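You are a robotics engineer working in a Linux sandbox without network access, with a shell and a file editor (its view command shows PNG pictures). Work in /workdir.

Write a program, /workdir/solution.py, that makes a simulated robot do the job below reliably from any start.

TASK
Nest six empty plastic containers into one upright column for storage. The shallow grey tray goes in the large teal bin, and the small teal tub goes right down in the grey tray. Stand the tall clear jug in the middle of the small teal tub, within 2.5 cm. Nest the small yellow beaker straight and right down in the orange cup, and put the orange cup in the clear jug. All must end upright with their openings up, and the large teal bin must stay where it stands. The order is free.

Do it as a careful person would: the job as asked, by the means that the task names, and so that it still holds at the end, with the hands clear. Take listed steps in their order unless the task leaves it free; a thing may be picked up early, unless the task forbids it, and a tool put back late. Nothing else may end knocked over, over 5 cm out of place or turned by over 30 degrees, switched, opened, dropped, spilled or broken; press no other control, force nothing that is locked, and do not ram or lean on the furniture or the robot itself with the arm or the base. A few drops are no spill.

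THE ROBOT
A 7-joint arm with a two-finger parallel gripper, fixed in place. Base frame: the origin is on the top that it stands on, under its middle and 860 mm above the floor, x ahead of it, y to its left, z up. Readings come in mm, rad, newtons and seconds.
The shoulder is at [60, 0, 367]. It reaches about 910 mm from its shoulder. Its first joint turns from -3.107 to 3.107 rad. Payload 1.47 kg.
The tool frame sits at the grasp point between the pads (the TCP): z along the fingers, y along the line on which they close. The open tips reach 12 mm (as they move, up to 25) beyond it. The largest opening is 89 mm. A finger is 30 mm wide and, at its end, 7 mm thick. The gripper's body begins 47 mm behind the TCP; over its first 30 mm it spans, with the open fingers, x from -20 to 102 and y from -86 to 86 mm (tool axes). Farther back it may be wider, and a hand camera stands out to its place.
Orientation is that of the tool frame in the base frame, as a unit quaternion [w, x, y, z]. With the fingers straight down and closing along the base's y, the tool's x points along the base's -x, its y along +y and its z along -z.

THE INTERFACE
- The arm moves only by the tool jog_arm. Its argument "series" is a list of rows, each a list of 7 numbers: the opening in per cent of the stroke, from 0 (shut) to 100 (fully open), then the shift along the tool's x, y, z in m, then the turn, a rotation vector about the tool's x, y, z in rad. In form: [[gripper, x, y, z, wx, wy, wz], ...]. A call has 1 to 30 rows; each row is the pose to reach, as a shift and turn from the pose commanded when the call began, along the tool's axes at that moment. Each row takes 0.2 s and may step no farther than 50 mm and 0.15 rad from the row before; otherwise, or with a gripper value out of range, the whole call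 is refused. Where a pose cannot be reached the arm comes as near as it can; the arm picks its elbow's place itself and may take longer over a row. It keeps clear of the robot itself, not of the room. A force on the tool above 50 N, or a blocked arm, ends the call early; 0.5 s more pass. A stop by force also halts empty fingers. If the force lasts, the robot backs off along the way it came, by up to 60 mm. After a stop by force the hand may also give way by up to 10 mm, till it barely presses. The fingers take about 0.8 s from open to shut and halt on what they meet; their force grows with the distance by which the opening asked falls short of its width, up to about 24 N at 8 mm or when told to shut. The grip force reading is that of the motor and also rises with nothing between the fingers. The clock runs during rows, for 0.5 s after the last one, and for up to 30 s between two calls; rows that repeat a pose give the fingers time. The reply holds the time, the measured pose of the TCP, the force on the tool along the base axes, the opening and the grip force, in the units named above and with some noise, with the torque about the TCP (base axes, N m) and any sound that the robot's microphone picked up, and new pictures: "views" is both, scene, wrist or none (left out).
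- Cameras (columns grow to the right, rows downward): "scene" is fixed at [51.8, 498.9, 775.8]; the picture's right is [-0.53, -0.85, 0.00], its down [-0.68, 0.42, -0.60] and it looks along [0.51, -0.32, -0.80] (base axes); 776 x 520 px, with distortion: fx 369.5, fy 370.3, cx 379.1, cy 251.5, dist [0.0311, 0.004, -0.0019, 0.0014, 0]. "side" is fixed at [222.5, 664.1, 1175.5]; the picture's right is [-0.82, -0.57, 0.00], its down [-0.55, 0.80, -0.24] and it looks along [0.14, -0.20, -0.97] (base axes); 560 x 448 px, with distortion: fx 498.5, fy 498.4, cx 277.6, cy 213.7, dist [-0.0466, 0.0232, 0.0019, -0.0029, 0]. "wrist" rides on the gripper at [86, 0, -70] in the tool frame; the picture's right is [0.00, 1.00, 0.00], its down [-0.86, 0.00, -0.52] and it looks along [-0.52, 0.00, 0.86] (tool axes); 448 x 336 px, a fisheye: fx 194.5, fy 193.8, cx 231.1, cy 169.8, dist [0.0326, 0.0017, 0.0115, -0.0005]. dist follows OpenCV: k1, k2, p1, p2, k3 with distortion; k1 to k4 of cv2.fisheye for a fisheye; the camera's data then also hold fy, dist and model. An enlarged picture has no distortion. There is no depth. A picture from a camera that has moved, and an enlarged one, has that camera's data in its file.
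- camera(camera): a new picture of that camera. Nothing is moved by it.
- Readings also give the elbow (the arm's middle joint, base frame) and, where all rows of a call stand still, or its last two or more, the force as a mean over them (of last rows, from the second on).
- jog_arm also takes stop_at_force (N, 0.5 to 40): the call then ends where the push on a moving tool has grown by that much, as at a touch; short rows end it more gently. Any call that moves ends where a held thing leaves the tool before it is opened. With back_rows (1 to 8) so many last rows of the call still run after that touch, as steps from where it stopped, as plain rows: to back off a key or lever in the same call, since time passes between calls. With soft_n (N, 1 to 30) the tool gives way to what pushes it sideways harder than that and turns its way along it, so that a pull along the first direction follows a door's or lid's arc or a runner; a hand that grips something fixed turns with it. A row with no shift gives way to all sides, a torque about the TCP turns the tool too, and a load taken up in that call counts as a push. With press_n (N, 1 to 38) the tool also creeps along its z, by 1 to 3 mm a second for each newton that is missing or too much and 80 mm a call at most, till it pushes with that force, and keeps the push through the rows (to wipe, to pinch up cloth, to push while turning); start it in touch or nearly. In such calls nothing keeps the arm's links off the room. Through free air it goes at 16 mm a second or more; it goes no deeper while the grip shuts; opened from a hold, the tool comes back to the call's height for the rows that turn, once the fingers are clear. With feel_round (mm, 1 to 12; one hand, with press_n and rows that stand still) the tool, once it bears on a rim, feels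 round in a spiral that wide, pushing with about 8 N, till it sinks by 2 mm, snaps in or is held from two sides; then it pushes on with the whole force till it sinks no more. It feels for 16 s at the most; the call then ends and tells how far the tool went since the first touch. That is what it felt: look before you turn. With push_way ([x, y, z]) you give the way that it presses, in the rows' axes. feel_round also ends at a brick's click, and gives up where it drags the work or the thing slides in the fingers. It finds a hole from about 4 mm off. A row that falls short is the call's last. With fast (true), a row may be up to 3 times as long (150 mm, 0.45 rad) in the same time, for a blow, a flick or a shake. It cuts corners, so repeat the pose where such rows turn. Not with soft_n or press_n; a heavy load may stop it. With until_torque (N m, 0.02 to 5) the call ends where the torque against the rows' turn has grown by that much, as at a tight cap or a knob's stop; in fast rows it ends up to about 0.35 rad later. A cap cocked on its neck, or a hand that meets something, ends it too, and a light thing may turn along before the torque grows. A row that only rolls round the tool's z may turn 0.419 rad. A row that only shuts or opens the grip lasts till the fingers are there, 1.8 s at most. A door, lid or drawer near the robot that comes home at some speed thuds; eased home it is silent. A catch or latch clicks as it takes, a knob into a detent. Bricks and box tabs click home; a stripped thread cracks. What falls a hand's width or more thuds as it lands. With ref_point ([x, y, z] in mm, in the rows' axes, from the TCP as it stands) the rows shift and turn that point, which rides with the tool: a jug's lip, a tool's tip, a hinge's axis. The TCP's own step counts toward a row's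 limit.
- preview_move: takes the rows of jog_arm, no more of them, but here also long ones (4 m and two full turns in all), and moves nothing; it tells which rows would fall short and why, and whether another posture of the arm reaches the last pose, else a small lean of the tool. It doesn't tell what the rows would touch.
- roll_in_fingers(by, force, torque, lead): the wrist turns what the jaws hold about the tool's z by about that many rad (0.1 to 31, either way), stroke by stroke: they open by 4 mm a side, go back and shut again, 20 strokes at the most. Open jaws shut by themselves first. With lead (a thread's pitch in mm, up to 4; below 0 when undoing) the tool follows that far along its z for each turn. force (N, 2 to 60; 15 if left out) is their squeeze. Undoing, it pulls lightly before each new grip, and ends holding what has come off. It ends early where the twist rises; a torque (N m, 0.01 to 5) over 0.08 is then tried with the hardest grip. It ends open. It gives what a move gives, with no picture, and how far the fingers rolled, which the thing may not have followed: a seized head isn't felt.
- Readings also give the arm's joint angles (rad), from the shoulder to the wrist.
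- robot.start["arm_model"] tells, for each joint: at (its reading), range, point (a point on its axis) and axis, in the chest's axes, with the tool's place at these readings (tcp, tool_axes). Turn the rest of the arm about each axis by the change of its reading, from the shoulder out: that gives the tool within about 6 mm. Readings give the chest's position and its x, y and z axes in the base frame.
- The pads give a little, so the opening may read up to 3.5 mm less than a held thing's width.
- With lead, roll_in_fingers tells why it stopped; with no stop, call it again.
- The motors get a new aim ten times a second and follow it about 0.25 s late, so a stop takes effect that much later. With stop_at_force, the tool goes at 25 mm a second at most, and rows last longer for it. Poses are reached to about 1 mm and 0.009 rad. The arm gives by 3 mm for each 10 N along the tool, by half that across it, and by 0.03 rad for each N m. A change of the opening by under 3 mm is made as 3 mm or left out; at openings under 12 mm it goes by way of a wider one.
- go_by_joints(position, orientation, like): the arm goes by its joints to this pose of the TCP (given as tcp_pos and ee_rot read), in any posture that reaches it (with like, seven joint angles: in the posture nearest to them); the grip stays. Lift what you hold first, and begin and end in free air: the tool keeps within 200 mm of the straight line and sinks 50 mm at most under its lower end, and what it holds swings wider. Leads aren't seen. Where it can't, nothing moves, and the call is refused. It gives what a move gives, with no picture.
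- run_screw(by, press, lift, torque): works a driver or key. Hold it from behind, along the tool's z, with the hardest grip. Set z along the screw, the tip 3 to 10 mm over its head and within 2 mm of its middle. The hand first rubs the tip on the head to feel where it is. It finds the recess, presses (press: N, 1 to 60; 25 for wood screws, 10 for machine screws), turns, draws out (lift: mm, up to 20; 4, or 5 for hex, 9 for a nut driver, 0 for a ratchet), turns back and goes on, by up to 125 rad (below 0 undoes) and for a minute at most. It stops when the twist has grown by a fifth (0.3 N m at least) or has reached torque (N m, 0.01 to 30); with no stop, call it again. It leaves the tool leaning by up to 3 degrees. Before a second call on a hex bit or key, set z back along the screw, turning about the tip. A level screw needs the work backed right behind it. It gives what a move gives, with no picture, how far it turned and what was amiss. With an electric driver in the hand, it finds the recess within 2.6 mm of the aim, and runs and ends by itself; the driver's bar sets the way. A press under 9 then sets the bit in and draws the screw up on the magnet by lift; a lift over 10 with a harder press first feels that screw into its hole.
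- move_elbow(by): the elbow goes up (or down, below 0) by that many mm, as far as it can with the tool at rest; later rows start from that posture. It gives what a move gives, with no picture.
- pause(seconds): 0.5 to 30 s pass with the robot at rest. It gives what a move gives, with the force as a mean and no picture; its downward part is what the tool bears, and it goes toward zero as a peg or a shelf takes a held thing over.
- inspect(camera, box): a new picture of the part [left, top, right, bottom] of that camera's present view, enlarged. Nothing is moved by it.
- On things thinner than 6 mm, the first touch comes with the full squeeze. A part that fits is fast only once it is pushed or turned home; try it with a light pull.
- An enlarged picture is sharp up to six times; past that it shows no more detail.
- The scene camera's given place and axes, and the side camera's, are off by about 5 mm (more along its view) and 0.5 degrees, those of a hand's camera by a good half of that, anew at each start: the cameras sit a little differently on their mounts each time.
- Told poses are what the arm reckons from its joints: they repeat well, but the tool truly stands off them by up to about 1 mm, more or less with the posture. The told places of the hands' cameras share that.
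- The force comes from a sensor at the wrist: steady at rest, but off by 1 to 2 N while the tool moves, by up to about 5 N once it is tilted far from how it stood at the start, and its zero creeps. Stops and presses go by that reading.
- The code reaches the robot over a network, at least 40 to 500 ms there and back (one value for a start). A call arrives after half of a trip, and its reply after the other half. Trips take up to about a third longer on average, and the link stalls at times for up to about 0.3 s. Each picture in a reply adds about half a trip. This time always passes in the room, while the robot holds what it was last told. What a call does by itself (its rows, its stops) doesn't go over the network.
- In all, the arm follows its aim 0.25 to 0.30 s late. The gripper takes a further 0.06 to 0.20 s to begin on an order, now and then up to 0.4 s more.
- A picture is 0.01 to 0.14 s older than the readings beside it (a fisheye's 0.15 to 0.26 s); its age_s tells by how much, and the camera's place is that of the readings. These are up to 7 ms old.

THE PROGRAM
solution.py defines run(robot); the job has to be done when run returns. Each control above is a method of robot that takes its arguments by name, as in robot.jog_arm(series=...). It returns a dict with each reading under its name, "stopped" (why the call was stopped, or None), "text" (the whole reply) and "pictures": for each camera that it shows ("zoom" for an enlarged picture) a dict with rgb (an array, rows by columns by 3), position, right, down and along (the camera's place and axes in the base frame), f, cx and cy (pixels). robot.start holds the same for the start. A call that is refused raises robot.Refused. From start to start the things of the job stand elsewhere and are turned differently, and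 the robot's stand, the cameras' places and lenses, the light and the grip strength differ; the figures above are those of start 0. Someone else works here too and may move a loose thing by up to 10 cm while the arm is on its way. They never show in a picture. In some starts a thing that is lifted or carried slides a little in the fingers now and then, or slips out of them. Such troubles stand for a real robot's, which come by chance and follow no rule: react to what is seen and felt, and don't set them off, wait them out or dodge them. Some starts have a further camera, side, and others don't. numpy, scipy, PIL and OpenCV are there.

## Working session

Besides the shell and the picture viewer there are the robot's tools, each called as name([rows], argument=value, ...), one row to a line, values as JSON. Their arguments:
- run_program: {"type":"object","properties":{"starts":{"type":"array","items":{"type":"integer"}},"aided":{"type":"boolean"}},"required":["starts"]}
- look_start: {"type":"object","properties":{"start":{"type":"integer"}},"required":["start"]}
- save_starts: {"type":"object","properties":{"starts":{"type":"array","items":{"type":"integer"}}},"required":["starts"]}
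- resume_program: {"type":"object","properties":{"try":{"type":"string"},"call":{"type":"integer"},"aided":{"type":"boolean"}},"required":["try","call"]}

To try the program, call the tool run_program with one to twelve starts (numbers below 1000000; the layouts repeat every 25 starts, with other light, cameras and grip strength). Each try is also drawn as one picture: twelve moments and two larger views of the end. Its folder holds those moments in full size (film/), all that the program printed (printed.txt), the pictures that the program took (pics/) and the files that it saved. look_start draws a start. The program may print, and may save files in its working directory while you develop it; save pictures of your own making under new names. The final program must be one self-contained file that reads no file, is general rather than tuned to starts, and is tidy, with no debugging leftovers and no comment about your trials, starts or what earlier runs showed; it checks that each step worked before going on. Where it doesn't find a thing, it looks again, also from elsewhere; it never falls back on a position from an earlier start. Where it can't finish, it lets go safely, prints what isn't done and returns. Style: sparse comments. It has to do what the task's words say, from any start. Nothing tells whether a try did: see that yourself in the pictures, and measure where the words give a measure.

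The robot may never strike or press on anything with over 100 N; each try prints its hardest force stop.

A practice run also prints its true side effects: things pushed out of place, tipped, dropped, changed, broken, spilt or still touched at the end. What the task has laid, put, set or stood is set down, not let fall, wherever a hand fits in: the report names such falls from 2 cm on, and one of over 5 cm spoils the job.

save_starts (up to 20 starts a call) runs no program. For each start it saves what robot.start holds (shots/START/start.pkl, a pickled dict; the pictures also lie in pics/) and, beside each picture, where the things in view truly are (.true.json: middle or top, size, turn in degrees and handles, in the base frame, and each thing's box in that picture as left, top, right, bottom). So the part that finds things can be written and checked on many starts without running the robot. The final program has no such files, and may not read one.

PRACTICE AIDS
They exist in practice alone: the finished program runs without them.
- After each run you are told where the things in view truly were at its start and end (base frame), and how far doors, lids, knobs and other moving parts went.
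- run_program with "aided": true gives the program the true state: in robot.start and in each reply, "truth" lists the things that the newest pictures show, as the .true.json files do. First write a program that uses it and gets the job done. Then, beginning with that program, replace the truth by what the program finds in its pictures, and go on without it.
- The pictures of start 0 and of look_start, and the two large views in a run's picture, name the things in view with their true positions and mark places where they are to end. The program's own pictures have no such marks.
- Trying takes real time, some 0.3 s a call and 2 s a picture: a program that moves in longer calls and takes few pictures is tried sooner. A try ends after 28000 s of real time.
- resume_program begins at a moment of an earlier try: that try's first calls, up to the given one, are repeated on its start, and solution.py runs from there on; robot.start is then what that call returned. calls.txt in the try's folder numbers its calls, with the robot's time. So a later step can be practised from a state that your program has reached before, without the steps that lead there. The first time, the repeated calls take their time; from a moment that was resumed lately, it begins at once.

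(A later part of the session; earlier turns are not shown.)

View /workdir/runs/053_start1070/film.png

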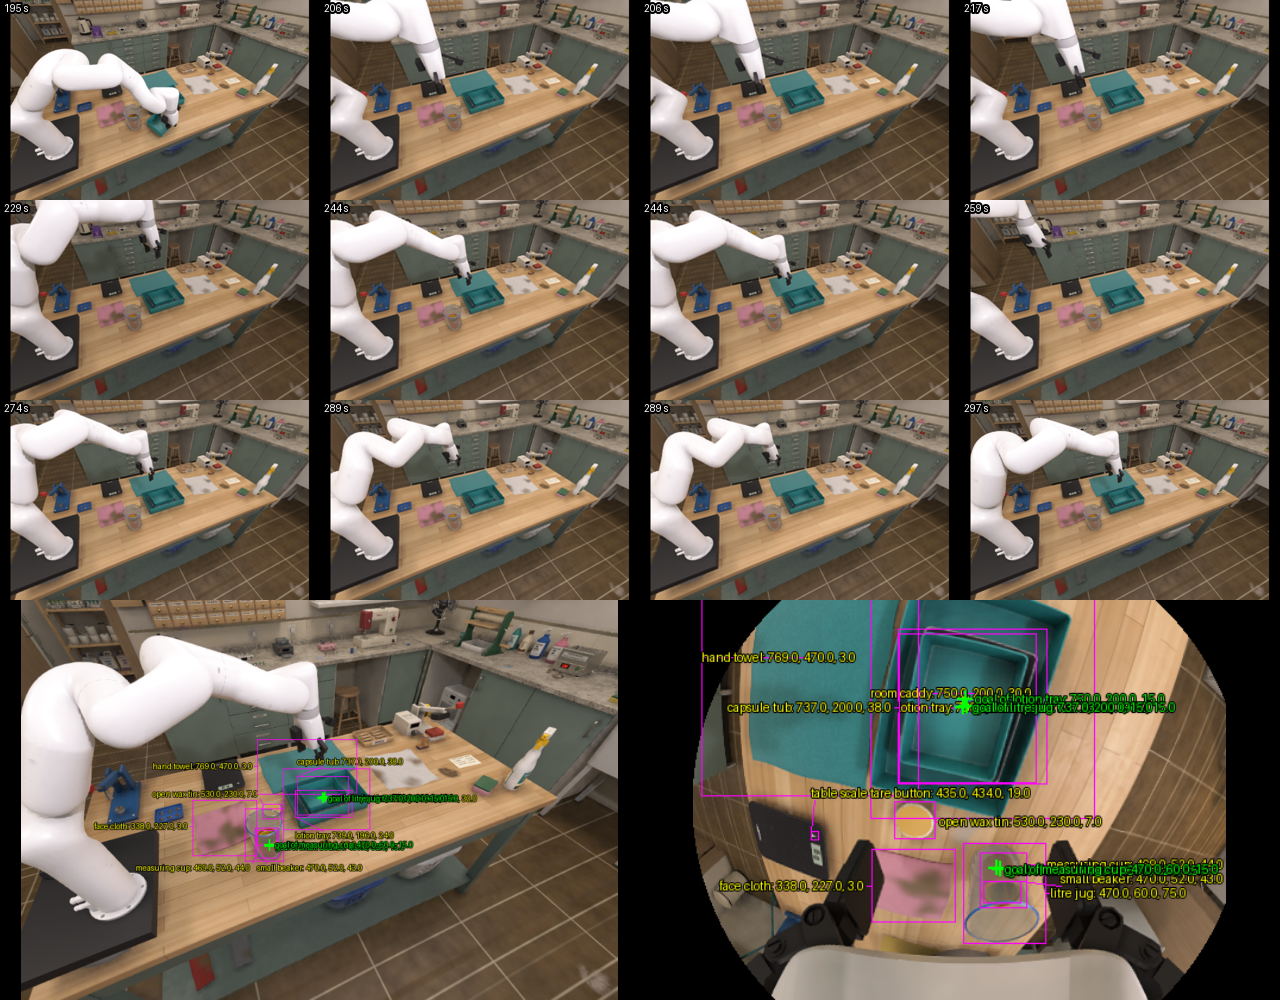

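run_program(starts=[1072,1073,1074,1075,1076,1077,1078,1079,1080,1081,1082,1083], aided=false)

```text
start 1072: the program ran to its end; ended at 309 s after 145 calls; force stops 0; side effects: none; picture: runs/054_start1072/film.png
truly, at the start (base frame, mm): lotion tray middle [567.0, -622.0, 20.0], turned -57.0 degrees; room caddy middle [636.0, -354.0, 30.0], turned 135.0 degrees; capsule tub middle [412.0, -484.0, 30.0], turned -124.0 degrees; litre jug middle [352.0, -280.0, 75.0], turned -34.0 degrees; small beaker middle [148.0, -170.0, 35.0], turned -82.0 degrees; measuring cup middle [213.0, -343.0, 40.0], turned 8.0 degrees; face cloth middle [365.0, -43.0, 3.0], its own corners [[508.0, -31.0, 3.0], [358.0, 98.0, 3.0], [228.0, -53.0, 3.0], [378.0, -181.0, 3.0]], 100% lying open; table scale tare button middle [579.0, 35.0, 19.0], slid to -0.0 (shut 0.0, open 2.0); snap stud middle [341.0, 159.0, 7.0], turned -42.0 degrees; snap stud middle [364.0, 182.0, 7.0], turned -41.0 degrees; snap stud middle [319.0, 180.0, 7.0], turned -43.0 degrees; open wax tin middle [502.0, -177.0, 7.0], turned 135.0 degrees; stud tray middle [332.0, 191.0, 8.0], turned -45.0 degrees; snap stud middle [344.0, 200.0, 7.0], turned -45.0 degrees; snap stud middle [300.0, 199.0, 7.0], turned -41.0 degrees; snap stud middle [324.0, 223.0, 7.0], turned -44.0 degrees
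truly, at the end (base frame, mm): lotion tray middle [635.0, -355.0, 24.0], turned -45.0 degrees; room caddy middle [636.0, -354.0, 30.0], turned 135.0 degrees; capsule tub middle [635.0, -356.0, 38.0], turned -45.0 degrees; litre jug middle [634.0, -359.0, 87.0], turned -34.0 degrees; small beaker middle [625.0, -366.0, 55.0], turned -61.0 degrees; measuring cup middle [625.0, -366.0, 56.0], turned 35.0 degrees
truly, parts that move: table scale tare button slides from 0 (shut) to 2 (open) mm: -0 at the start, -0 to -0 on the way, -0 at the end

start 1073: the program ran to its end; ended at 282 s after 144 calls; force stops 0; side effects: none; picture: runs/054_start1073/film.png
truly, at the start (base frame, mm): lotion tray middle [806.0, -6.0, 20.0], turned -176.0 degrees; room caddy middle [700.0, 200.0, 30.0], turned 180.0 degrees; capsule tub middle [580.0, -84.0, 30.0], turned 98.0 degrees; litre jug middle [420.0, 60.0, 75.0], turned 180.0 degrees; small beaker middle [240.0, -50.0, 35.0], turned -40.0 degrees; measuring cup middle [442.0, -100.0, 40.0], turned -116.0 degrees; open wax tin middle [480.0, 230.0, 7.0], turned 180.0 degrees
truly, at the end (base frame, mm): lotion tray middle [701.0, 202.0, 24.0], turned -180.0 degrees; room caddy middle [700.0, 200.0, 30.0], turned 180.0 degrees; capsule tub middle [702.0, 203.0, 38.0], turned -180.0 degrees; litre jug middle [702.0, 204.0, 87.0], turned -166.0 degrees; small beaker middle [701.0, 216.0, 55.0], turned 1.0 degrees; measuring cup middle [700.0, 216.0, 56.0], turned -74.0 degrees
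truly, parts that move: table scale tare button slides from 0 (shut) to 2 (open) mm: -0 at the start, -0 to -0 on the way, -0 at the end

start 1074: the program ran to its end; ended at 323 s after 171 calls; force stops 0; side effects: none; picture: runs/054_start1074/film.png
truly, at the start (base frame, mm): lotion tray middle [923.0, -37.0, 20.0], turned 53.0 degrees; room caddy middle [750.0, 200.0, 30.0], turned -180.0 degrees; capsule tub middle [637.0, -75.0, 30.0], turned 83.0 degrees; litre jug middle [470.0, 60.0, 75.0], turned -180.0 degrees; small beaker middle [305.0, -7.0, 35.0], turned 152.0 degrees; measuring cup middle [491.0, -102.0, 40.0], turned -5.0 degrees
truly, at the end (base frame, mm): lotion tray middle [716.0, 189.0, 24.0], turned 0.0 degrees; room caddy middle [750.0, 200.0, 30.0], turned -180.0 degrees; capsule tub middle [717.0, 188.0, 38.0], turned 180.0 degrees; litre jug middle [717.0, 190.0, 87.0], turned -150.0 degrees; small beaker middle [710.0, 199.0, 55.0], turned -166.0 degrees; measuring cup middle [710.0, 199.0, 56.0], turned 54.0 degrees
truly, parts that move: table scale tare button slides from 0 (shut) to 2 (open) mm: -0 at the start, -0 to -0 on the way, -0 at the end
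Trying again: the tray is not below the fingers.

start 1075: the program ran to its end; ended at 407 s after 196 calls; force stops 0; side effects: none; picture: runs/054_start1075/film.png
truly, at the start (base frame, mm): lotion tray middle [652.0, 571.0, 20.0], turned 119.0 degrees; room caddy middle [389.0, 672.0, 30.0], turned -135.0 degrees; capsule tub middle [481.0, 424.0, 30.0], turned -135.0 degrees; litre jug middle [315.0, 339.0, 75.0], turned -121.0 degrees; small beaker middle [240.0, 127.0, 35.0], turned -84.0 degrees; measuring cup middle [384.0, 227.0, 40.0], turned -20.0 degrees
truly, at the end (base frame, mm): lotion tray middle [379.0, 655.0, 24.0], turned 45.0 degrees; room caddy middle [389.0, 672.0, 30.0], turned -135.0 degrees; capsule tub middle [380.0, 657.0, 38.0], turned 45.0 degrees; litre jug middle [380.0, 656.0, 87.0], turned -148.0 degrees; small beaker middle [371.0, 662.0, 55.0], turned -108.0 degrees; measuring cup middle [371.0, 662.0, 56.0], turned -36.0 degrees
truly, parts that move: table scale tare button slides from 0 (shut) to 2 (open) mm: -0 at the start, -0 to -0 on the way, -0 at the end
Trying again: the beaker is not below the fingers.
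Trying again: the load slipped out of the fingers.

start 1076: the program ran to its end; ended at 272 s after 146 calls; force stops 0; side effects: none; picture: runs/054_start1076/film.png
truly, at the start (base frame, mm): lotion tray middle [879.0, -53.0, 20.0], turned -164.0 degrees; room caddy middle [700.0, 200.0, 30.0], turned 180.0 degrees; capsule tub middle [638.0, -20.0, 30.0], turned 78.0 degrees; litre jug middle [420.0, 60.0, 75.0], turned 180.0 degrees; small beaker middle [267.0, -46.0, 35.0], turned 15.0 degrees; measuring cup middle [440.0, -104.0, 40.0], turned 114.0 degrees
truly, at the end (base frame, mm): lotion tray middle [700.0, 201.0, 24.0], turned -180.0 degrees; room caddy middle [700.0, 200.0, 30.0], turned 180.0 degrees; capsule tub middle [701.0, 202.0, 38.0], turned 0.0 degrees; litre jug middle [700.0, 203.0, 87.0], turned -165.0 degrees; small beaker middle [693.0, 214.0, 55.0], turned 69.0 degrees; measuring cup middle [693.0, 214.0, 56.0], turned 161.0 degrees
truly, parts that move: table scale tare button slides from 0 (shut) to 2 (open) mm: -0 at the start, -0 to -0 on the way, -0 at the end

start 1077: the program ran to its end; ended at 262 s after 144 calls; force stops 0; side effects: none; picture: runs/054_start1077/film.png
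truly, at the start (base frame, mm): lotion tray middle [647.0, 554.0, 20.0], turned -140.0 degrees; room caddy middle [353.0, 636.0, 30.0], turned -135.0 degrees; capsule tub middle [486.0, 400.0, 30.0], turned -144.0 degrees; litre jug middle [257.0, 392.0, 75.0], turned 46.0 degrees; small beaker middle [224.0, 277.0, 35.0], turned 57.0 degrees; measuring cup middle [370.0, 266.0, 40.0], turned 52.0 degrees; open wax tin middle [177.0, 502.0, 7.0], turned -135.0 degrees
truly, at the end (base frame, mm): lotion tray middle [325.0, 627.0, 24.0], turned -135.0 degrees; room caddy middle [353.0, 636.0, 30.0], turned -135.0 degrees; capsule tub middle [325.0, 627.0, 38.0], turned -135.0 degrees; litre jug middle [327.0, 628.0, 87.0], turned 31.0 degrees; small beaker middle [334.0, 625.0, 55.0], turned 80.0 degrees; measuring cup middle [334.0, 625.0, 56.0], turned 76.0 degrees
truly, parts that move: table scale tare button slides from 0 (shut) to 2 (open) mm: -0 at the start, -0 to -0 on the way, -0 at the end

start 1078: the program ran to its end; ended at 320 s after 177 calls; force stops 0; side effects: none; picture: runs/054_start1078/film.png
truly, at the start (base frame, mm): lotion tray middle [901.0, -83.0, 20.0], turned 11.0 degrees; room caddy middle [797.0, 201.0, 30.0], turned -176.0 degrees; capsule tub middle [638.0, -14.0, 30.0], turned -1.0 degrees; litre jug middle [429.0, 25.0, 75.0], turned -16.0 degrees; small beaker middle [268.0, -11.0, 35.0], turned 131.0 degrees; measuring cup middle [372.0, -117.0, 40.0], turned 121.0 degrees
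truly, at the end (base frame, mm): lotion tray middle [785.0, 200.0, 24.0], turned 4.0 degrees; room caddy middle [797.0, 201.0, 30.0], turned -176.0 degrees; capsule tub middle [786.0, 198.0, 38.0], turned -176.0 degrees; litre jug middle [789.0, 197.0, 87.0], turned -59.0 degrees; small beaker middle [783.0, 191.0, 55.0], turned 107.0 degrees; measuring cup middle [782.0, 191.0, 56.0], turned 101.0 degrees
truly, parts that move: table scale tare button slides from 0 (shut) to 2 (open) mm: -0 at the start, -0 to -0 on the way, -0 at the end
Trying again: the beaker is not below the fingers.

start 1079: the program ran to its end; ended at 322 s after 148 calls; force stops 0; side effects: none; picture: runs/054_start1079/film.png
truly, at the start (base frame, mm): lotion tray middle [676.0, 566.0, 20.0], turned -121.0 degrees; room caddy middle [416.0, 658.0, 30.0], turned 44.0 degrees; capsule tub middle [515.0, 412.0, 30.0], turned 119.0 degrees; litre jug middle [320.0, 344.0, 75.0], turned 103.0 degrees; small beaker middle [288.0, 166.0, 35.0], turned 72.0 degrees; measuring cup middle [428.0, 267.0, 40.0], turned -131.0 degrees
truly, at the end (base frame, mm): lotion tray middle [409.0, 650.0, 24.0], turned -136.0 degrees; room caddy middle [416.0, 658.0, 30.0], turned 44.0 degrees; capsule tub middle [409.0, 650.0, 38.0], turned -136.0 degrees; litre jug middle [409.0, 649.0, 87.0], turned 61.0 degrees; small beaker middle [409.0, 644.0, 55.0], turned 27.0 degrees; measuring cup middle [409.0, 644.0, 56.0], turned -153.0 degrees
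truly, parts that move: table scale tare button slides from 0 (shut) to 2 (open) mm: -0 at the start, -0 to -0 on the way, -0 at the end

start 1080: the program ran to its end; ended at 337 s after 172 calls; force stops 0; side effects: none; picture: runs/054_start1080/film.png
truly, at the start (base frame, mm): lotion tray middle [636.0, 594.0, 20.0], turned -135.0 degrees; room caddy middle [465.0, 697.0, 30.0], turned 46.0 degrees; capsule tub middle [506.0, 418.0, 30.0], turned 107.0 degrees; litre jug middle [238.0, 316.0, 75.0], turned -135.0 degrees; small beaker middle [286.0, 190.0, 35.0], turned -24.0 degrees; measuring cup middle [389.0, 262.0, 40.0], turned -135.0 degrees
truly, at the end (base frame, mm): lotion tray middle [432.0, 682.0, 24.0], turned -134.0 degrees; room caddy middle [465.0, 697.0, 30.0], turned 46.0 degrees; capsule tub middle [433.0, 683.0, 38.0], turned -134.0 degrees; litre jug middle [432.0, 677.0, 87.0], turned -177.0 degrees; small beaker middle [429.0, 688.0, 55.0], turned -52.0 degrees; measuring cup middle [429.0, 688.0, 56.0], turned -155.0 degrees
truly, parts that move: table scale tare button slides from 0 (shut) to 2 (open) mm: -0 at the start, -0 to -0 on the way, -0 at the end
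Trying again: the tub is not below the fingers.

start 1081: the program ran to its end; ended at 329 s after 169 calls; force stops 0; side effects: none; picture: runs/054_start1081/film.png
truly, at the start (base frame, mm): lotion tray middle [907.0, -74.0, 20.0], turned 81.0 degrees; room caddy middle [764.0, 193.0, 30.0], turned 7.0 degrees; capsule tub middle [591.0, -75.0, 30.0], turned -73.0 degrees; litre jug middle [374.0, 28.0, 75.0], turned 98.0 degrees; small beaker middle [187.0, -28.0, 35.0], turned -16.0 degrees; measuring cup middle [289.0, -100.0, 40.0], turned -178.0 degrees
truly, at the end (base frame, mm): lotion tray middle [721.0, 196.0, 24.0], turned -173.0 degrees; room caddy middle [764.0, 193.0, 30.0], turned 7.0 degrees; capsule tub middle [721.0, 198.0, 38.0], turned -173.0 degrees; litre jug middle [719.0, 199.0, 87.0], turned 119.0 degrees; small beaker middle [725.0, 193.0, 55.0], turned 15.0 degrees; measuring cup middle [725.0, 193.0, 56.0], turned -129.0 degrees
truly, parts that move: table scale tare button slides from 0 (shut) to 2 (open) mm: -0 at the start, -0 to -0 on the way, -0 at the end
Trying again: the load slipped out of the fingers.

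start 1082: the program ran to its end; ended at 255 s after 143 calls; force stops 0; side effects: none; picture: runs/054_start1082/film.png
truly, at the start (base frame, mm): lotion tray middle [587.0, -655.0, 20.0], turned -43.0 degrees; room caddy middle [636.0, -354.0, 30.0], turned 135.0 degrees; capsule tub middle [421.0, -484.0, 30.0], turned 25.0 degrees; litre jug middle [271.0, -214.0, 75.0], turned 173.0 degrees; small beaker middle [113.0, -180.0, 35.0], turned 175.0 degrees; measuring cup middle [156.0, -303.0, 40.0], turned 111.0 degrees
truly, at the end (base frame, mm): lotion tray middle [639.0, -356.0, 24.0], turned -45.0 degrees; room caddy middle [636.0, -354.0, 30.0], turned 135.0 degrees; capsule tub middle [640.0, -357.0, 38.0], turned -45.0 degrees; litre jug middle [641.0, -358.0, 87.0], turned -172.0 degrees; small beaker middle [632.0, -368.0, 55.0], turned -136.0 degrees; measuring cup middle [633.0, -368.0, 56.0], turned 153.0 degrees
truly, parts that move: table scale tare button slides from 0 (shut) to 2 (open) mm: -0 at the start, -0 to -0 on the way, -0 at the end

start 1083: the program ran to its end; ended at 300 s after 176 calls; force stops 0; side effects: none; picture: runs/054_start1083/film.png
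truly, at the start (base frame, mm): lotion tray middle [649.0, 571.0, 20.0], turned 47.0 degrees; room caddy middle [431.0, 651.0, 30.0], turned -128.0 degrees; capsule tub middle [481.0, 424.0, 30.0], turned -135.0 degrees; litre jug middle [329.0, 353.0, 75.0], turned -129.0 degrees; small beaker middle [235.0, 184.0, 35.0], turned 162.0 degrees; measuring cup middle [431.0, 269.0, 40.0], turned 150.0 degrees
truly, at the end (base frame, mm): lotion tray middle [394.0, 624.0, 24.0], turned 52.0 degrees; room caddy middle [431.0, 651.0, 30.0], turned -128.0 degrees; capsule tub middle [393.0, 623.0, 38.0], turned -128.0 degrees; litre jug middle [391.0, 622.0, 87.0], turned -94.0 degrees; small beaker middle [396.0, 620.0, 55.0], turned -165.0 degrees; measuring cup middle [396.0, 620.0, 56.0], turned -164.0 degrees
truly, parts that move: table scale tare button slides from 0 (shut) to 2 (open) mm: -0 at the start, -0 to -0 on the way, -0 at the end
Trying again: the beaker is not below the fingers.
```

```bash
cd /workdir && python3 - <<'E'
import cv2,numpy as np
ims=[cv2.imread('runs/054_start%d/film.png'%s) for s in (1075,1081)]
cv2.imwrite('v/slips.png',np.hstack([cv2.resize(i,None,fx=.78,fy=.78,interpolation=cv2.INTER_AREA) for i in ims]))
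E
cmp solution.py runs/054_start1083/solution.py && echo same-as-tested; awk 'length>120' solution.py | wc -l; grep -n "open(\|truth\|pickle\|imwrite\|sleep\|\.load(" solution.py; grep -n "print(" solution.py; grep -n "#" solution.py | grep -v -- "-----"
```

```text
same-as-tested
0
1433:                print(f"Trying again: {trouble}.")
1443:        print(f"Stopped: {reason}.")
1445:        print(f"Not done: the {name} is not seated in the {into}.")
1447:        print("Not done: the bin has not stayed where it stood.")
293:# The opening to approach with, the widths of a good grip, the opening to let go with, and the tips' depth.
382:        # A leaning hand tips the box up on its near edge as it shuts, which adds reach.
619:# Per colour: weights on red, green and blue whose least sum is its tint, and the share of the brightness that counts.
627:# Corners of a lip's cross-section, outward from the wall and up from the rim.
813:        # Support is the share of edges found, among those that fix the least certain direction.
903:            # Rows count from the commanded pose, which is only known through the measured one.
957:# Slack of a fit along x, y and z and about them.
1314:                # In the jug the hand would touch first, and its knuckles need room to spread.
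```

View /workdir/v/slips.png

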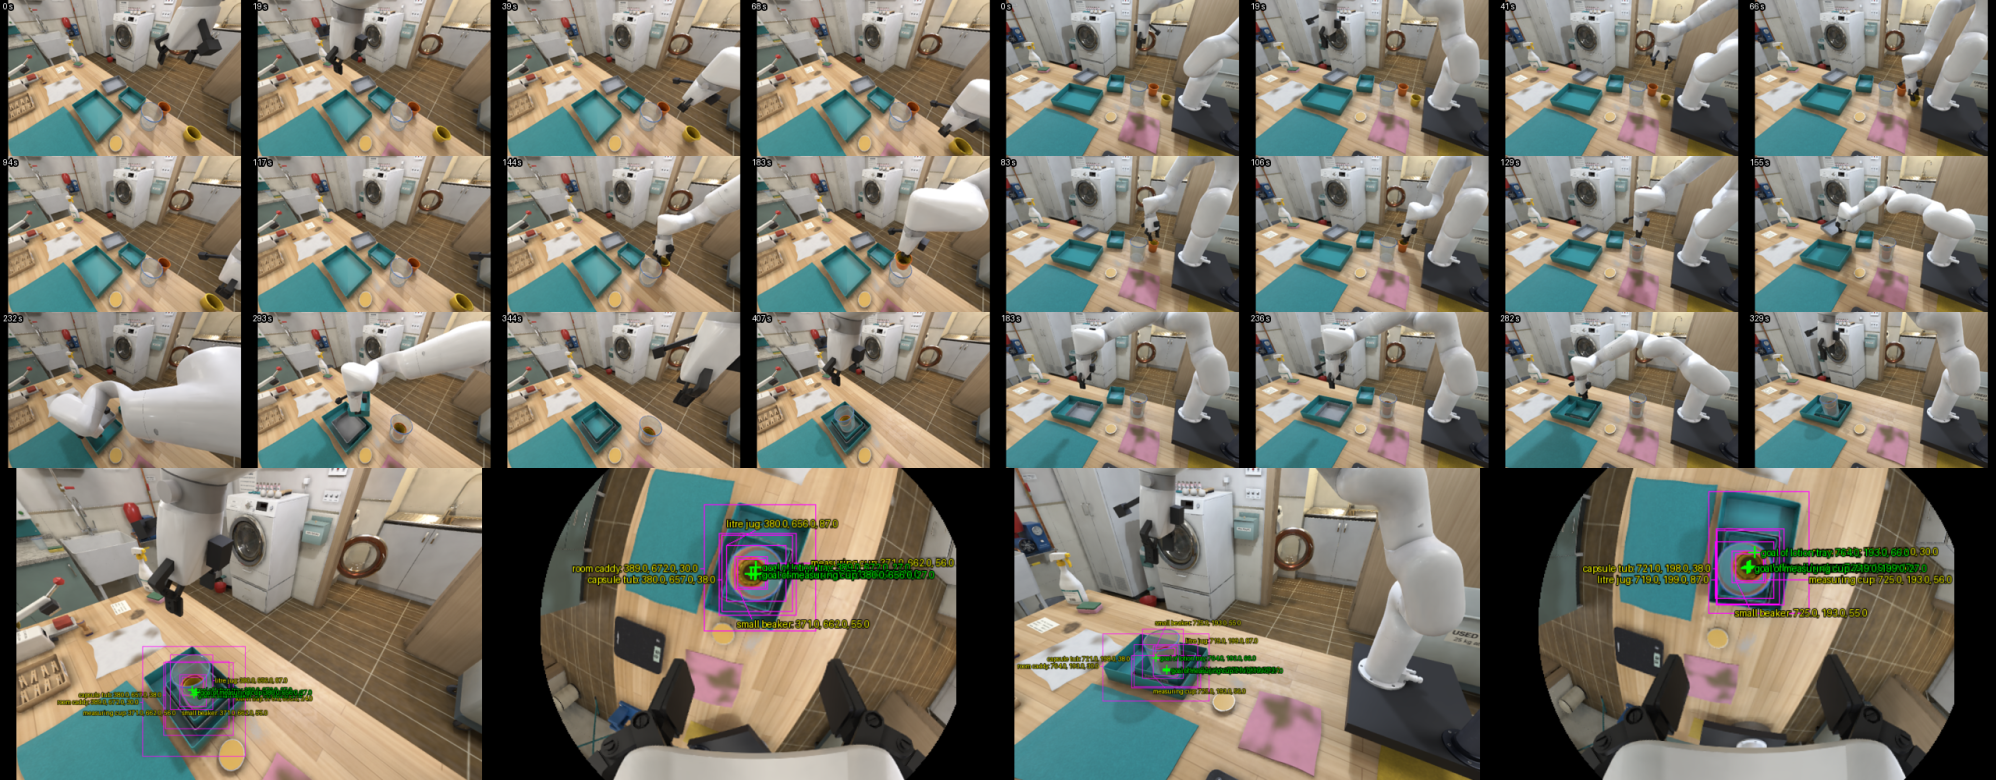

